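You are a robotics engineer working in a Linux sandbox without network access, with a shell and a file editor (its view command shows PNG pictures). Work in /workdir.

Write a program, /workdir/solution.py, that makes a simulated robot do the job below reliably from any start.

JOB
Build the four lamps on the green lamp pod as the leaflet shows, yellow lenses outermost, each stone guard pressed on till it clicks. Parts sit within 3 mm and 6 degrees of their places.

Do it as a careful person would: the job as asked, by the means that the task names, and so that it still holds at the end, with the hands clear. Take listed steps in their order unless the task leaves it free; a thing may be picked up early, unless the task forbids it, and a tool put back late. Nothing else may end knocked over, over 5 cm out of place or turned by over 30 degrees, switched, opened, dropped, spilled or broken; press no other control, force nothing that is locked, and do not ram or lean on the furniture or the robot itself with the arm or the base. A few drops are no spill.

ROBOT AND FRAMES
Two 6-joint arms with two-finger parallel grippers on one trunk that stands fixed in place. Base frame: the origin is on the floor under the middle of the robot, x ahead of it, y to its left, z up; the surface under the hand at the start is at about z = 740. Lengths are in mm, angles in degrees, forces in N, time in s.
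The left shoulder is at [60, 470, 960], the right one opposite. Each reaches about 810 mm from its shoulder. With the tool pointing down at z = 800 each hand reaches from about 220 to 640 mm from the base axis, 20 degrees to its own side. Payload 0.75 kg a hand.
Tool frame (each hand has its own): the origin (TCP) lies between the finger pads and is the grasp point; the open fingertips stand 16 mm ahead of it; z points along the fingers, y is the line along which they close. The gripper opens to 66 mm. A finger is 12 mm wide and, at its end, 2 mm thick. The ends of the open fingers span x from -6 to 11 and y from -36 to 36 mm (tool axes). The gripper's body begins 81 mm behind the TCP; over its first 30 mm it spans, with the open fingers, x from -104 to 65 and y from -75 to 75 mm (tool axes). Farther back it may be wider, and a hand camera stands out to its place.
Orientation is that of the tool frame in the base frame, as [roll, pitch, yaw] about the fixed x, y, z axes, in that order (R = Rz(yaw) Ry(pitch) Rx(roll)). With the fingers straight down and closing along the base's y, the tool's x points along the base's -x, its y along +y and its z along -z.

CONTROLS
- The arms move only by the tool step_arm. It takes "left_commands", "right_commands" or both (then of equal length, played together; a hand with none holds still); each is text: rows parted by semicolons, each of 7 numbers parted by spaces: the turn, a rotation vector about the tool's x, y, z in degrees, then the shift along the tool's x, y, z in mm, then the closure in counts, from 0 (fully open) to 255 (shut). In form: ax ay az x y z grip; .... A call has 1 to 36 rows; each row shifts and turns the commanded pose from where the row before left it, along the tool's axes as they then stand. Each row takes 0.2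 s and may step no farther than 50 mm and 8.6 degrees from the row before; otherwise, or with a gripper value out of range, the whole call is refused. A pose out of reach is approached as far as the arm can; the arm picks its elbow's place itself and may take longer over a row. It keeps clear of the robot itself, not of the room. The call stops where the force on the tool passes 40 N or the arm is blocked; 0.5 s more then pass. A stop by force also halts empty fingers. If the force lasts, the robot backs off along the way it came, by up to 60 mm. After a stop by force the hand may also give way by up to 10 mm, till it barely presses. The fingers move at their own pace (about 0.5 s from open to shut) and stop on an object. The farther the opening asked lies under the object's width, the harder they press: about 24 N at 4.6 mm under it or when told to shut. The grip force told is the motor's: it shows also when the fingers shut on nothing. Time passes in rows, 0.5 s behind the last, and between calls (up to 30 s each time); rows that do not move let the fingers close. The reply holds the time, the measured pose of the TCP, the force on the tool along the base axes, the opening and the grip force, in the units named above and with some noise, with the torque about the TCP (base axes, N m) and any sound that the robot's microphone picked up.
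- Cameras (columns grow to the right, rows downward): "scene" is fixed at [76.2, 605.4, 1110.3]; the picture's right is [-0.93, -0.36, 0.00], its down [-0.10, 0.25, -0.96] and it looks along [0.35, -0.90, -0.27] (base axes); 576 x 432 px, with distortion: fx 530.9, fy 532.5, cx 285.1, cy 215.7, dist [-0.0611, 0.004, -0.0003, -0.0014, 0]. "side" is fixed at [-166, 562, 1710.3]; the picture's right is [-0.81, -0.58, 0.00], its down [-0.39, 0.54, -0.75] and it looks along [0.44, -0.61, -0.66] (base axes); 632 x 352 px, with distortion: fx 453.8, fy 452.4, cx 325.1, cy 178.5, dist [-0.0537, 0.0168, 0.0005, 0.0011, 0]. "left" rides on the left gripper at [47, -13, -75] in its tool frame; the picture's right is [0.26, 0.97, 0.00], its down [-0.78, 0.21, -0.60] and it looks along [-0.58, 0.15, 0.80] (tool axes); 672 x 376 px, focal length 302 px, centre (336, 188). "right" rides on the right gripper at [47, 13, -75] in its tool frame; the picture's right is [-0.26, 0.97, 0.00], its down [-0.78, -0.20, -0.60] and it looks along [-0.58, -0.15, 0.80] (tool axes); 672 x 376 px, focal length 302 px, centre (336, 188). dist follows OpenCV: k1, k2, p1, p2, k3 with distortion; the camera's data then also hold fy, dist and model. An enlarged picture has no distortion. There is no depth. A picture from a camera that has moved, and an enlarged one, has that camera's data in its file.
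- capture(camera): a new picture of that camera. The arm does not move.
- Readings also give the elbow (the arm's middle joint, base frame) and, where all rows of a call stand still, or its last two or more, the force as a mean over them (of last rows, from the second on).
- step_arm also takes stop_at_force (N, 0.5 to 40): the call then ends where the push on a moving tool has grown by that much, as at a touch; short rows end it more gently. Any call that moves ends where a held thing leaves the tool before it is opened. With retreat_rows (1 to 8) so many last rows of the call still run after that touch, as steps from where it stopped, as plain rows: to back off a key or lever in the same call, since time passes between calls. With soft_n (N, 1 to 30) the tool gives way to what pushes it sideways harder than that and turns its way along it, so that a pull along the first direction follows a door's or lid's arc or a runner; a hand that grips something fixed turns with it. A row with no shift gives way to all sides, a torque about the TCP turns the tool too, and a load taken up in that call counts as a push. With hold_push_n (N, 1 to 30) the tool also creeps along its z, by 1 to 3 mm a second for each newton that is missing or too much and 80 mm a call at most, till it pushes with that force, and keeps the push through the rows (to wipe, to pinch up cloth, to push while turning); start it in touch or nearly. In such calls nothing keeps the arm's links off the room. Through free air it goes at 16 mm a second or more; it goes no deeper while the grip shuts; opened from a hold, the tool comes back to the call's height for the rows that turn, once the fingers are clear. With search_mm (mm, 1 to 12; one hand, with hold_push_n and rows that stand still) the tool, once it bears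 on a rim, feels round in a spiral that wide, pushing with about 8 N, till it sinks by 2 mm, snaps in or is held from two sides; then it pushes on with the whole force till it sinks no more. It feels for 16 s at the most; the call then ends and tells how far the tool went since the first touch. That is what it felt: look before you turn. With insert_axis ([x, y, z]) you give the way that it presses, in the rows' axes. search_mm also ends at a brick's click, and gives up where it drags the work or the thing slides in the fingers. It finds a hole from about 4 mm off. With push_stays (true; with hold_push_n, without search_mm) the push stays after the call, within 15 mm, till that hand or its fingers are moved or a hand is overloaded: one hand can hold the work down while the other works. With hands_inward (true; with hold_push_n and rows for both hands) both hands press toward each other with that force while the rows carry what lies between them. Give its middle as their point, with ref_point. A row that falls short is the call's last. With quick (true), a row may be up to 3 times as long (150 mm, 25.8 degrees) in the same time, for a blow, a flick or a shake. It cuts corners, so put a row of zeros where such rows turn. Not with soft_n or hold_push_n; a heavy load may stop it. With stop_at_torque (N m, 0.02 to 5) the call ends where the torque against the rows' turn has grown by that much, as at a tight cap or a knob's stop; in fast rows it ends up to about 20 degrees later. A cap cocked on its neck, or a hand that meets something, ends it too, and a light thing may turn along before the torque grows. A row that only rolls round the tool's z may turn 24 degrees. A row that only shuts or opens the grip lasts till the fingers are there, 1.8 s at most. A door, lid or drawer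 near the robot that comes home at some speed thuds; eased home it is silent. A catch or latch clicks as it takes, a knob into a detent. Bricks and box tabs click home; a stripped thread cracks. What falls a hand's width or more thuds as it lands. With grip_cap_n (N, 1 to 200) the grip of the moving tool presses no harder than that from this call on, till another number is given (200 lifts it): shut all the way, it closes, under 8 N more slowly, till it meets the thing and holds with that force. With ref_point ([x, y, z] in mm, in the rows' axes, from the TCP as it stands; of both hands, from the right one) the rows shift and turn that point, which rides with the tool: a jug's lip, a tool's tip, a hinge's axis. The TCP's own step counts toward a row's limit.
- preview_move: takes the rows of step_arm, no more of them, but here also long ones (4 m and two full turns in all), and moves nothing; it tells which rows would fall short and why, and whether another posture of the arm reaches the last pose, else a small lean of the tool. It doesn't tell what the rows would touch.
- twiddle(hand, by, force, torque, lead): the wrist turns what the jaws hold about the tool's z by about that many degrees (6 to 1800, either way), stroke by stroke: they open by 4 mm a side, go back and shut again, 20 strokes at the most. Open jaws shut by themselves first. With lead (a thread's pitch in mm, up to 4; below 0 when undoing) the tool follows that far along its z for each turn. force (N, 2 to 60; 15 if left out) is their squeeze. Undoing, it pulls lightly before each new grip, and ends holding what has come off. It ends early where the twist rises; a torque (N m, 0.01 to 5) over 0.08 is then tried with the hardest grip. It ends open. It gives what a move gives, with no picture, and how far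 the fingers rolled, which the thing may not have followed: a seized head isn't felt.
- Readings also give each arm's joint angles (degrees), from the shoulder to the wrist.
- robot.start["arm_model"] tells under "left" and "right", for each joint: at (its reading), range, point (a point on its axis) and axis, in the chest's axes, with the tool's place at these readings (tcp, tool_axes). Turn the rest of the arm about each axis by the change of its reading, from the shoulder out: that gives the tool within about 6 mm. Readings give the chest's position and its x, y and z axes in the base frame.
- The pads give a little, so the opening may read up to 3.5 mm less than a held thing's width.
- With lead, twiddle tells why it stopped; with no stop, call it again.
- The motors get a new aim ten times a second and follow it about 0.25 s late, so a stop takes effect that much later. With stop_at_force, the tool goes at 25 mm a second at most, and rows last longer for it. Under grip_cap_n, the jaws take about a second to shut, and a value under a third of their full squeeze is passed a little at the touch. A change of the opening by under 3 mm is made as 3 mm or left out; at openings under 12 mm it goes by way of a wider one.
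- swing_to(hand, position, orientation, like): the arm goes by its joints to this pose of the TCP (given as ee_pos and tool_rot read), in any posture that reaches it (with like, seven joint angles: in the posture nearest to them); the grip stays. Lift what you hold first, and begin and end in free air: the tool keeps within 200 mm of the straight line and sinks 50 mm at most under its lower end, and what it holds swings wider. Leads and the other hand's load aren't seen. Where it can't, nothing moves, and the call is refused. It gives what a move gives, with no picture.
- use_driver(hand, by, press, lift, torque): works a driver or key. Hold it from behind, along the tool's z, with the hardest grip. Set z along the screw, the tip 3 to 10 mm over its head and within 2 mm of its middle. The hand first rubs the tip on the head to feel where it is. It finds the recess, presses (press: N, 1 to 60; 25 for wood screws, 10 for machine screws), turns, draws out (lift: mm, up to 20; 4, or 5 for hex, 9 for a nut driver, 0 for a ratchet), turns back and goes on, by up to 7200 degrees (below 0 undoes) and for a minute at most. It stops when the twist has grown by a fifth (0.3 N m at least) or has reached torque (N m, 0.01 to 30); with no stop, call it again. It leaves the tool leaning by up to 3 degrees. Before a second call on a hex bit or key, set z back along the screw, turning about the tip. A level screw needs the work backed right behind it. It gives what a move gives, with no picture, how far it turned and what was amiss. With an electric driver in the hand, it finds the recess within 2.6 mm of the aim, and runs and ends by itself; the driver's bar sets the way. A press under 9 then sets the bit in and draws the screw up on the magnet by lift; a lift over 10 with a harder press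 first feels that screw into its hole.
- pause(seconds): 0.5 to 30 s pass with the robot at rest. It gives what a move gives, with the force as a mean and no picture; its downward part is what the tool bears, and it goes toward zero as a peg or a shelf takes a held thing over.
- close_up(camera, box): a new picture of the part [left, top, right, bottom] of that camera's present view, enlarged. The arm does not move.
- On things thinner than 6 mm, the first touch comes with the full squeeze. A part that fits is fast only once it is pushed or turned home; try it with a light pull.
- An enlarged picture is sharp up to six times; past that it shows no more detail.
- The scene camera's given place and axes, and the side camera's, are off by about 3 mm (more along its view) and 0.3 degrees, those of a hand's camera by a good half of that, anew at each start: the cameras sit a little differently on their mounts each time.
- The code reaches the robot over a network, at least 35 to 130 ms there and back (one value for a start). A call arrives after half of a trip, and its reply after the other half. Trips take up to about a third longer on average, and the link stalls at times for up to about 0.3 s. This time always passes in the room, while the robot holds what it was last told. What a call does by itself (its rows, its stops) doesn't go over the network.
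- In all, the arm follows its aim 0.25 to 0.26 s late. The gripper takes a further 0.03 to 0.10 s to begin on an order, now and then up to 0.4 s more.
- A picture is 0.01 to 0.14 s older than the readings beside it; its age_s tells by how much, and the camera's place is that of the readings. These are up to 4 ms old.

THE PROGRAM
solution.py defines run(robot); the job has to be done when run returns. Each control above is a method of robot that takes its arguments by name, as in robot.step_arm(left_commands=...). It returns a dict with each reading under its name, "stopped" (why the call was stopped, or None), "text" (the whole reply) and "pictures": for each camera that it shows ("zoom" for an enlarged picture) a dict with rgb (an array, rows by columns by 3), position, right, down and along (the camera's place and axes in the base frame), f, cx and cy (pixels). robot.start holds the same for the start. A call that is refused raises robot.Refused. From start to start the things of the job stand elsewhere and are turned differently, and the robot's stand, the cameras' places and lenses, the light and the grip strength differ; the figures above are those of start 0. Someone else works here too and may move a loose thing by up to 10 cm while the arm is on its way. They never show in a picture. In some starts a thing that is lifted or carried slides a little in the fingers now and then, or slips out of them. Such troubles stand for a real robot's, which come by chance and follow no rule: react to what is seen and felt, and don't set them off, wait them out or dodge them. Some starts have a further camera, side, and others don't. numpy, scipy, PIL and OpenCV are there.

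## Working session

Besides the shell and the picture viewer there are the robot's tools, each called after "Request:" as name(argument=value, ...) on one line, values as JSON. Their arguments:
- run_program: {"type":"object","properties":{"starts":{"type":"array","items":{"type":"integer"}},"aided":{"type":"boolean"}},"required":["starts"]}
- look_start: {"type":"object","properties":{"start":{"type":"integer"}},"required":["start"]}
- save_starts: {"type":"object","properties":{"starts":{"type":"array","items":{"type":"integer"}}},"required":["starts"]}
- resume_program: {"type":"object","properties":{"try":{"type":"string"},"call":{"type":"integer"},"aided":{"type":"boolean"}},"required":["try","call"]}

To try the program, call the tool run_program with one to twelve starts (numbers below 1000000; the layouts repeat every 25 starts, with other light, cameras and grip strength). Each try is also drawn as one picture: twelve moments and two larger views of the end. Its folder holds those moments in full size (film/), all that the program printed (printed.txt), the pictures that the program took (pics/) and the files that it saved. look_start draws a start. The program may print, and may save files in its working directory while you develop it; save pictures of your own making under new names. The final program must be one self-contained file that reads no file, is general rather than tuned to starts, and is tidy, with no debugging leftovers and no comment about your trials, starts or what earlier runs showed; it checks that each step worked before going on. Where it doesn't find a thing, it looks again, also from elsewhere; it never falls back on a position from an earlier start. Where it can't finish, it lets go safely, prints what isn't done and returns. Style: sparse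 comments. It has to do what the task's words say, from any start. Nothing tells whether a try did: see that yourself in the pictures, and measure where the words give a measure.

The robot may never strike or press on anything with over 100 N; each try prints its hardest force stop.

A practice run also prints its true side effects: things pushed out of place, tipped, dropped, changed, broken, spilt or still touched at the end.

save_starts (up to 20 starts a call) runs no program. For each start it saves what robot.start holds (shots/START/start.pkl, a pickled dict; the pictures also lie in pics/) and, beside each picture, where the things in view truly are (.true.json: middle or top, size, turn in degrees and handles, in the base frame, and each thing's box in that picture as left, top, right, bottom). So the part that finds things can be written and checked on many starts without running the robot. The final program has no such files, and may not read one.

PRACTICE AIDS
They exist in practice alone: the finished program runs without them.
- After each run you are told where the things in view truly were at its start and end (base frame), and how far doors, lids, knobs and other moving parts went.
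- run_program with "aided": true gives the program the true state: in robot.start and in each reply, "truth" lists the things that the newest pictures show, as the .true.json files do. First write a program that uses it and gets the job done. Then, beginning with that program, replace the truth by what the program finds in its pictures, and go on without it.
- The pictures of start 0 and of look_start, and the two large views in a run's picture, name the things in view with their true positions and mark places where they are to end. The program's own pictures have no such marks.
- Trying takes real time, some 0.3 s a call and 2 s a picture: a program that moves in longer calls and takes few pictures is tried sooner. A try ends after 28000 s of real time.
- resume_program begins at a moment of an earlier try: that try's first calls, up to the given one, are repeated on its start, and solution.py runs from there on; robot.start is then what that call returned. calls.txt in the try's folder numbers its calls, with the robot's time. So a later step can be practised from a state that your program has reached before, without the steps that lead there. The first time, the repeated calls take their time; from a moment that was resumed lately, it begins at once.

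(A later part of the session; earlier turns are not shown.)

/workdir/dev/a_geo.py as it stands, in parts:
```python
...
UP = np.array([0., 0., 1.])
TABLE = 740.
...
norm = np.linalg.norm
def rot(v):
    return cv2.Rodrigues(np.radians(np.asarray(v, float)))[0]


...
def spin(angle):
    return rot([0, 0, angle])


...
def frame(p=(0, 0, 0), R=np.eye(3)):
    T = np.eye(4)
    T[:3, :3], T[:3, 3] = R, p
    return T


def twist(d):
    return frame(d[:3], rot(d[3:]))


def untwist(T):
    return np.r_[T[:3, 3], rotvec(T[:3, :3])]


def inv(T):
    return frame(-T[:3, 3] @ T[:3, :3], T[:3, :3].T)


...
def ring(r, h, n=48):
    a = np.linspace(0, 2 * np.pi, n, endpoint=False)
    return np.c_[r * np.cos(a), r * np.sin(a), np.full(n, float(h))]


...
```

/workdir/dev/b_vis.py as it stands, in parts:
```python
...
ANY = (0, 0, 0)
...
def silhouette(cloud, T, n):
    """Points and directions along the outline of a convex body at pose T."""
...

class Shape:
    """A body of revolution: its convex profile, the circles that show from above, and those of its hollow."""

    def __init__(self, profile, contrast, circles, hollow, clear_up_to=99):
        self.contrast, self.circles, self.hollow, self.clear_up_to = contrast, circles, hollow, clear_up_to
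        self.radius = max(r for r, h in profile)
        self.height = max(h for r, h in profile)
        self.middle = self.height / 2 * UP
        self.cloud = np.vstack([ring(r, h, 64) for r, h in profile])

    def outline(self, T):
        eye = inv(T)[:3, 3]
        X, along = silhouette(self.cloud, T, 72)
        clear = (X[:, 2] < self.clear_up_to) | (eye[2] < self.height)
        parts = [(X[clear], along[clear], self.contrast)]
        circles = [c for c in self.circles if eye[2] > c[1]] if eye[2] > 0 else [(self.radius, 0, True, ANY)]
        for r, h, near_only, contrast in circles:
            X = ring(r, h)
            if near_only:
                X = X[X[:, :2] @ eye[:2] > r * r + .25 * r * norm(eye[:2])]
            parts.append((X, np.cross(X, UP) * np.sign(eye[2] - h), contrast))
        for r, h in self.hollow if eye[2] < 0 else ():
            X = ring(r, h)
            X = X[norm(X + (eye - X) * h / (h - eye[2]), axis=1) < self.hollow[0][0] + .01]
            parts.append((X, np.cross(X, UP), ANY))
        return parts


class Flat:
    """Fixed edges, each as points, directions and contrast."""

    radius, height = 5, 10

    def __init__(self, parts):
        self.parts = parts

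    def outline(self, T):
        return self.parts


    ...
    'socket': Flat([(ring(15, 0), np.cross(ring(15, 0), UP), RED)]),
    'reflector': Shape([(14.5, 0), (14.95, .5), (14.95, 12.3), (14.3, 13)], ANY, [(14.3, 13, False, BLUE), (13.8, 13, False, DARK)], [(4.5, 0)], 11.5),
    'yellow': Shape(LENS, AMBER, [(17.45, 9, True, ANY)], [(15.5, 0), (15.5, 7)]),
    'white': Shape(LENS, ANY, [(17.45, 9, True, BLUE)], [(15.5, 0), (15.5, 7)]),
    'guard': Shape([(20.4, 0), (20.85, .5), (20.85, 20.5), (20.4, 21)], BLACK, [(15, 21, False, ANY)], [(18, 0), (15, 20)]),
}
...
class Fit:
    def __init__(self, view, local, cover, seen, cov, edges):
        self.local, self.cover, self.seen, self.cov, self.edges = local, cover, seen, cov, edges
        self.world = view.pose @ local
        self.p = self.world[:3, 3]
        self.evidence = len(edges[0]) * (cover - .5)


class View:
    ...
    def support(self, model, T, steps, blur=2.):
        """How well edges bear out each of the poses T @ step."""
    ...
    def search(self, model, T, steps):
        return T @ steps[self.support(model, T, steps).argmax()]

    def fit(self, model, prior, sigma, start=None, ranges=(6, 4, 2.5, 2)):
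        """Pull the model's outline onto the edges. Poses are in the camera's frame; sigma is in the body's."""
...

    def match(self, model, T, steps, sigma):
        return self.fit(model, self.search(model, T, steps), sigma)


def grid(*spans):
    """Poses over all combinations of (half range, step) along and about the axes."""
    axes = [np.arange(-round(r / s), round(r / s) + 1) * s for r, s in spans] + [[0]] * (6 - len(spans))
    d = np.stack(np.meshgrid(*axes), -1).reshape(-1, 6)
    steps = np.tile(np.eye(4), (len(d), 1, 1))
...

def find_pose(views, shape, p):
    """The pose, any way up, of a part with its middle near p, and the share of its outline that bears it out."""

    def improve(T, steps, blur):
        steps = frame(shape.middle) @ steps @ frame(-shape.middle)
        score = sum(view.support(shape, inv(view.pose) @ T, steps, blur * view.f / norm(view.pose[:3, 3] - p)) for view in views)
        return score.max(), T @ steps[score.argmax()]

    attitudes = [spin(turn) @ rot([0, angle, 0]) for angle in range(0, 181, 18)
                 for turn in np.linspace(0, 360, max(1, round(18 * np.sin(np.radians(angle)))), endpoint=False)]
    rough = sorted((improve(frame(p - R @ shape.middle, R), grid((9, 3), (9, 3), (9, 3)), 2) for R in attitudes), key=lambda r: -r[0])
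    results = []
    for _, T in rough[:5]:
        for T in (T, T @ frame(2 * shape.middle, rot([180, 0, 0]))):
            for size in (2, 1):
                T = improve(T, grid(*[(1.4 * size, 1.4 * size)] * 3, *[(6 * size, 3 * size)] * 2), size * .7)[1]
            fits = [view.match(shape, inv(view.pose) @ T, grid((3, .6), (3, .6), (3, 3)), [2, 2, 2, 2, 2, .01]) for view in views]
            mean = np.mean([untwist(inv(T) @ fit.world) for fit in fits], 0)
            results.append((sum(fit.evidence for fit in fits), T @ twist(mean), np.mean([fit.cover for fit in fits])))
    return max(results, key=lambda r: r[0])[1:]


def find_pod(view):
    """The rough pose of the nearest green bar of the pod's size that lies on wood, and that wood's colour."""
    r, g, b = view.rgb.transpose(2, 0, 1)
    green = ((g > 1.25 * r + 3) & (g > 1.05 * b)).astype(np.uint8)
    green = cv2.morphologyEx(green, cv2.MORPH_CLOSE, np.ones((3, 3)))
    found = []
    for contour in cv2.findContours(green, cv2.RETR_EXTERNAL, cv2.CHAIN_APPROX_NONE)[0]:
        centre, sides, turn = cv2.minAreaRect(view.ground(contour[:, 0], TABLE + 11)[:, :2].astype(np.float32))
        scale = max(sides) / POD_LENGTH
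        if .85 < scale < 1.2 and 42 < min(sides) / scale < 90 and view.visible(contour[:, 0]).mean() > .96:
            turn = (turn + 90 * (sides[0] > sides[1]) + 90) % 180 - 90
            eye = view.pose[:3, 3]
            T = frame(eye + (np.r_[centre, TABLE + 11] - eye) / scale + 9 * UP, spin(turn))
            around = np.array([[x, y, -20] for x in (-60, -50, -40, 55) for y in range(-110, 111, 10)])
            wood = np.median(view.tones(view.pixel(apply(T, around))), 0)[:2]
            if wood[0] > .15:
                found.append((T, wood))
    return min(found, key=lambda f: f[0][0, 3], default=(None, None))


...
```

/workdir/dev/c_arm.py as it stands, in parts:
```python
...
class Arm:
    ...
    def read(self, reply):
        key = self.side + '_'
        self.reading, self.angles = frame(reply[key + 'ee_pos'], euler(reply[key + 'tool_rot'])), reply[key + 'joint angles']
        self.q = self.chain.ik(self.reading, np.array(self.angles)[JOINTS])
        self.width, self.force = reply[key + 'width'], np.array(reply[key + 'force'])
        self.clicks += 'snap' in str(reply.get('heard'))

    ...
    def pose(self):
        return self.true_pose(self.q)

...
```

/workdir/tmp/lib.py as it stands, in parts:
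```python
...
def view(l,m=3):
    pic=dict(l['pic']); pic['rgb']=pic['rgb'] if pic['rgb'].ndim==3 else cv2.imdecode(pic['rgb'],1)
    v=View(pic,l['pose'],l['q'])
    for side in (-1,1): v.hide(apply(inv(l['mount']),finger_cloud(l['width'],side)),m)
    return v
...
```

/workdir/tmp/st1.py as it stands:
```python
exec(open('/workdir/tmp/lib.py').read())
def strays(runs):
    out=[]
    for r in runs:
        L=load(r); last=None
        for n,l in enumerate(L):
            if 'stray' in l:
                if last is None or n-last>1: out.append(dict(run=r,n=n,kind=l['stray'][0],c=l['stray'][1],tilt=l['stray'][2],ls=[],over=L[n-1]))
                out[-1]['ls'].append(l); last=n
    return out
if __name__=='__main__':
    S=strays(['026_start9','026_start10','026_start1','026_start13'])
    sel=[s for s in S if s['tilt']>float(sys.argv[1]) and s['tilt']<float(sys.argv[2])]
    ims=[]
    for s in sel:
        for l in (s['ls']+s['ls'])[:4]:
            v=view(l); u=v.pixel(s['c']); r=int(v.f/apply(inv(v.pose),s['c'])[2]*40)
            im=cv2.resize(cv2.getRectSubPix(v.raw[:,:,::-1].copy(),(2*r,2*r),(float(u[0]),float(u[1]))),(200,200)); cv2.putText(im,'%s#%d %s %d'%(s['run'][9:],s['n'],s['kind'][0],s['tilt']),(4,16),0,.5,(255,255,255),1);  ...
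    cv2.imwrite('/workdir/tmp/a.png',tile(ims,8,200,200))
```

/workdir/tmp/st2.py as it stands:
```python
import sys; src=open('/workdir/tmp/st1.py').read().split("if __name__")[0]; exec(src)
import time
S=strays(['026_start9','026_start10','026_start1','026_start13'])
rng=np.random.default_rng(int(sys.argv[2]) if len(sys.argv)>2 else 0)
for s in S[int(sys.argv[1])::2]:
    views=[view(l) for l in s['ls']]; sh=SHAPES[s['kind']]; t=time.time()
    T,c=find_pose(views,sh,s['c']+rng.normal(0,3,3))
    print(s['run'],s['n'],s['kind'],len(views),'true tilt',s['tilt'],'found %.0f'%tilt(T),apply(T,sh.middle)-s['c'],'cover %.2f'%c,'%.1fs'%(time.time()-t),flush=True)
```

```bash
cd /workdir && python - <<'E'
p='/workdir/dev/b_vis.py'; s=open(p).read()
old=s[s.index('class Shape:'):s.index('class Flat:')]
new='''class Shape:
    """A body of revolution: its convex profile, further circles that show as edges, and those that mark its two faces."""

    def __init__(self, profile, contrast, circles, marks, clear_up_to=99):
        self.contrast, self.circles, self.marks, self.clear_up_to = contrast, circles, marks, clear_up_to
        self.radius = max(r for r, h in profile)
        self.height = max(h for r, h in profile)
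        self.middle = self.height / 2 * UP
        self.cloud = np.vstack([ring(r, h, 64) for r, h in profile])

    def outline(self, T):
        eye = inv(T)[:3, 3]
        X, along = silhouette(self.cloud, T, 72)
        clear = (X[:, 2] < self.clear_up_to) | (eye[2] < self.height)
        parts = [(X[clear], along[clear], self.contrast)]
        for r, h, near_only, contrast in self.circles if eye[2] > 0 else [(self.radius, 0, True, ANY)]:
            X = ring(r, h)
            if near_only:
                X = X[X[:, :2] @ eye[:2] > r * r + .25 * r * norm(eye[:2])]
            parts.append((X, np.cross(X, UP) * np.sign(eye[2] - h), contrast))
        return parts

    def face(self, T):
        """The marks of the face that is turned to the camera, as far as its opening shows them."""
        eye = inv(T)[:3, 3]
        top, parts = eye[2] > self.middle[2], []
        for r, h in self.marks[int(top)]:
            X = ring(r, h)
            opening = X + (eye - X) * (self.height * top - h) / (eye[2] - h)
            X = X[norm(opening[:, :2], axis=1) < self.radius - 1.5]
            parts.append((X, np.cross(X, UP), ANY))
        return Flat(parts)


'''
s=s.replace(old,new)
s=s.replace("[(4.5, 0)], 11.5)","([(4, 0)], [(4, 2)]), 11.5)")
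s=s.replace("[(15.5, 0), (15.5, 7)])","([(15.2, .7), (15.2, 7.2)], []))")
s=s.replace("[(18, 0), (15, 20)])","([(18, 0), (15, 20)], [(15, 21)]))")
s=s.replace('''        self.evidence = len(edges[0]) * (cover - .5)
''','')
s=s.replace('''    def match(self, model, T, steps, sigma):
        return self.fit(model, self.search(model, T, steps), sigma)
''','''    def match(self, model, T, steps, sigma):
        return self.fit(model, self.search(model, T, steps), sigma)

    def marking(self, shape, T):
        """How clearly the marks of that face show which pose T turns to the camera."""
        face = shape.face(T)
        return self.support(face, T, grid((.3, .3), (.3, .3)), 1.).max() if sum(len(part[0]) for part in face.parts) > 10 else .36
''')
s=s.replace("results.append((sum(fit.evidence for fit in fits), T @ twist(mean), np.mean([fit.cover for fit in fits])))",
"cover, marks = np.mean([(fit.cover, view.marking(shape, fit.local)) for view, fit in zip(views, fits)], 0)\n            results.append((cover + 2 * marks, T @ twist(mean), cover, marks))\n    global RES; RES = results")
s=s.replace("key=lambda r: r[0])[1:]","key=lambda r: r[0])[1:3]")
open(p,'w').write(s)
p='/workdir/tmp/st2.py'; s=open(p).read()
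s=s.replace("'%.1fs'%(time.time()-t)","*['%s %.2f %.2f'%(nm,*max([r for r in RES if (r[1][2,2]*T[2,2]>0)==same],key=lambda r:r[0])[2:]) for nm,same in (('same',True),('other',False))]")
open(p,'w').write(s)
E
export OMP_NUM_THREADS=1; python tmp/st2.py 0 > tmp/o0 & OMP_NUM_THREADS=1 python tmp/st2.py 1 > tmp/o1; wait; sort -k3,3 -k7n tmp/o0 tmp/o1 | sed 's/026_start//; s/\[.*\]//'
```

```text
1 69 guard 3 true tilt 0 found 1  cover 0.83 same 0.83 0.56 other 0.88 0.21
13 105 guard 3 true tilt 0 found 1  cover 0.89 same 0.89 0.63 other 0.92 0.17
13 92 guard 3 true tilt 0 found 1  cover 0.86 same 0.86 0.59 other 0.93 0.19
9 106 guard 3 true tilt 0 found 1  cover 0.87 same 0.87 0.60 other 0.88 0.17
9 118 guard 3 true tilt 0 found 0  cover 0.75 same 0.75 0.57 other 0.76 0.17
13 98 guard 3 true tilt 21 found 20  cover 0.69 same 0.69 0.68 other 0.27 0.55
9 112 guard 3 true tilt 30 found 30  cover 0.81 same 0.81 0.65 other 0.66 0.21
13 111 guard 3 true tilt 90 found 91  cover 0.72 same 0.72 0.66 other 0.46 0.57
13 117 guard 3 true tilt 166 found 166  cover 0.82 same 0.82 0.52 other 0.24 0.37
9 100 guard 3 true tilt 180 found 179  cover 0.89 same 0.89 0.55 other 0.61 0.24
1 24 reflector 3 true tilt 0 found 2  cover 0.62 same 0.62 0.78 other 0.54 0.50
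10 27 reflector 3 true tilt 0 found 2  cover 0.75 same 0.75 0.76 other 0.52 0.59
13 26 reflector 3 true tilt 0 found 142  cover 0.47 same 0.47 0.62 other 0.38 0.62
13 36 reflector 3 true tilt 0 found 18  cover 0.41 same 0.41 0.67 other 0.53 0.59
9 25 reflector 3 true tilt 0 found 140  cover 0.46 same 0.46 0.63 other 0.30 0.59
9 48 reflector 3 true tilt 0 found 126  cover 0.54 same 0.54 0.50 other 0.33 0.51
1 30 reflector 3 true tilt 22 found 23  cover 0.56 same 0.56 0.78 other 0.84 0.42
1 42 white 3 true tilt 0 found 0  cover 1.00 same 1.00 0.36 other 1.00 0.22
1 54 white 3 true tilt 0 found 1  cover 0.95 same 0.95 0.36 other 0.94 0.22
9 61 white 3 true tilt 0 found 0  cover 0.99 same 0.99 0.36 other 0.99 0.21
9 67 white 3 true tilt 0 found 0  cover 0.97 same 0.97 0.36 other 0.99 0.21
13 52 white 3 true tilt 26 found 26  cover 0.91 same 0.91 0.36 other 0.89 0.23
9 77 white 3 true tilt 27 found 27  cover 0.93 same 0.93 0.36 other 0.94 0.19
10 45 white 3 true tilt 29 found 26  cover 0.90 same 0.90 0.36 other 0.92 0.19
1 48 white 3 true tilt 30 found 29  cover 0.92 same 0.92 0.36 other 0.94 0.17
13 58 white 3 true tilt 180 found 179  cover 0.99 same 0.99 0.61 other 0.99 0.36
1 36 yellow 3 true tilt 0 found 0  cover 0.98 same 0.98 0.36 other 0.97 0.20
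13 80 yellow 3 true tilt 0 found 2  cover 0.93 same 0.93 0.36 other 0.90 0.24
9 83 yellow 3 true tilt 0 found 0  cover 0.97 same 0.97 0.36 other 0.98 0.23
9 89 yellow 3 true tilt 0 found 0  cover 0.97 same 0.97 0.36 other 0.98 0.23
9 55 yellow 3 true tilt 7 found 7  cover 0.96 same 0.96 0.36 other 0.98 0.26
13 86 yellow 3 true tilt 30 found 30  cover 0.97 same 0.97 0.36 other 0.97 0.20
10 39 yellow 3 true tilt 174 found 174  cover 0.99 same 0.99 0.58 other 0.98 0.36
13 46 yellow 3 true tilt 180 found 179  cover 0.96 same 0.96 0.62 other 0.96 0.36
```

```bash
cd /workdir && python - <<'E'
p='/workdir/dev/b_vis.py'; s=open(p).read()
old=s[s.index('def find_pose('):s.index('def find_pod(')]
new='''def find_pose(views, shape, p):
    """The pose, any way up, of a part with its middle near p, and how well its outline and marks bear it out."""

    def sunk(poses):
        return np.maximum(TABLE - 2.5 - (poses[..., 2, :3] @ shape.cloud[::4].T).min(-1) - poses[..., 2, 3], 0)

    def improve(T, steps, blur):
        steps = frame(shape.middle) @ steps @ frame(-shape.middle)
        score = np.mean([view.support(shape, inv(view.pose) @ T, steps, blur * view.f / norm(view.pose[:3, 3] - p))
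                         for view in views], 0) - .02 * sunk(T @ steps)
        return score.max(), T @ steps[score.argmax()]

    results = []
    for angle in range(0, 181, 18):
        turns = np.linspace(0, 360, max(1, round(18 * np.sin(np.radians(angle)))), endpoint=False)
        starts = [frame(p, spin(turn) @ rot([0, angle, 0])) @ frame(-shape.middle) for turn in turns]
        rough = max((improve(T, grid(*[(10, 2.5)] * 3), 1.6) for T in starts), key=lambda r: r[0])[1]
        for T in (rough, rough @ frame(2 * shape.middle, rot([180, 0, 0]))):
            for size in (2, 1):
                T = improve(T, grid(*[(1.4 * size, 1.4 * size)] * 3, *[(6 * size, 3 * size)] * 2), .7 * size)[1]
            fits = [view.match(shape, inv(view.pose) @ T, grid((3, .6), (3, .6), (3, 3)), [2, 2, 2, 2, 2, .01]) for view in views]
            T = T @ twist(np.mean([untwist(inv(T) @ fit.world) for fit in fits], 0))
            merit = np.mean([fit.cover + 2 * view.marking(shape, fit.local) for view, fit in zip(views, fits)])
            results.append((T, merit - .05 * sunk(T)))
    global RES; RES = results
    return max(results, key=lambda r: r[1])


'''
s=s.replace(old,new); open(p,'w').write(s)
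p='/workdir/tmp/st2.py'; s=open(p).read()
i=s.index("*['%s %.2f"); j=s.index(",flush")
s=s[:i]+"'next %.2f'%max(r[1] for r in RES if r[0][:3,2]@T[:3,2]<.97),'%.1fs'%(time.time()-t)"+s[j:]
open(p,'w').write(s)
E
export OMP_NUM_THREADS=1; python tmp/st2.py 0 1 > tmp/o0 & OMP_NUM_THREADS=1 python tmp/st2.py 1 1 > tmp/o1; wait; sort -k3,3 -k7n tmp/o0 tmp/o1 | sed 's/026_start//; s/\[.*\]//'
```

```text
1 69 guard 3 true tilt 0 found 1  cover 1.96 next 1.31 4.0s
13 105 guard 3 true tilt 0 found 0  cover 2.14 next 1.24 4.0s
13 92 guard 3 true tilt 0 found 0  cover 2.03 next 1.29 3.9s
9 106 guard 3 true tilt 0 found 0  cover 1.96 next 1.23 4.3s
9 118 guard 3 true tilt 0 found 1  cover 1.88 next 1.13 4.3s
13 98 guard 3 true tilt 21 found 20  cover 2.07 next 1.21 4.4s
9 112 guard 3 true tilt 30 found 30  cover 2.11 next 1.48 4.3s
13 111 guard 3 true tilt 90 found 89  cover 2.13 next 1.24 4.1s
13 117 guard 3 true tilt 166 found 166  cover 1.91 next 1.29 4.1s
9 100 guard 3 true tilt 180 found 179  cover 2.00 next 1.25 4.3s
1 24 reflector 3 true tilt 0 found 1  cover 2.18 next 1.41 4.5s
10 27 reflector 3 true tilt 0 found 0  cover 2.36 next 1.61 4.6s
13 26 reflector 3 true tilt 0 found 0  cover 2.32 next 1.71 4.4s
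13 36 reflector 3 true tilt 0 found 1  cover 2.47 next 1.70 4.2s
9 25 reflector 3 true tilt 0 found 2  cover 2.27 next 1.70 4.5s
9 48 reflector 3 true tilt 0 found 0  cover 2.24 next 1.80 4.9s
1 30 reflector 3 true tilt 22 found 23  cover 2.11 next 1.66 4.7s
1 42 white 3 true tilt 0 found 0  cover 1.72 next 1.42 3.7s
1 54 white 3 true tilt 0 found 0  cover 1.66 next 1.37 3.6s
9 61 white 3 true tilt 0 found 0  cover 1.70 next 1.40 3.7s
9 67 white 3 true tilt 0 found 0  cover 1.69 next 1.38 3.7s
13 52 white 3 true tilt 26 found 24  cover 1.36 next 1.35 3.4s
9 77 white 3 true tilt 27 found 25  cover 1.62 next 1.27 3.9s
10 45 white 3 true tilt 29 found 29  cover 1.65 next 1.30 3.7s
1 48 white 3 true tilt 30 found 30  cover 1.67 next 1.31 3.5s
13 58 white 3 true tilt 180 found 179  cover 2.21 next 1.71 3.6s
1 36 yellow 3 true tilt 0 found 0  cover 1.69 next 1.37 3.6s
13 80 yellow 3 true tilt 0 found 1  cover 1.63 next 1.24 3.4s
9 83 yellow 3 true tilt 0 found 0  cover 1.69 next 1.43 3.7s
9 89 yellow 3 true tilt 0 found 0  cover 1.70 next 1.41 3.7s
9 55 yellow 3 true tilt 7 found 6  cover 1.69 next 1.48 3.5s
13 86 yellow 3 true tilt 30 found 30  cover 1.69 next 1.37 3.7s
10 39 yellow 3 true tilt 174 found 174  cover 2.14 next 1.69 3.6s
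13 46 yellow 3 true tilt 180 found 178  cover 2.19 next 1.69 3.5s
```

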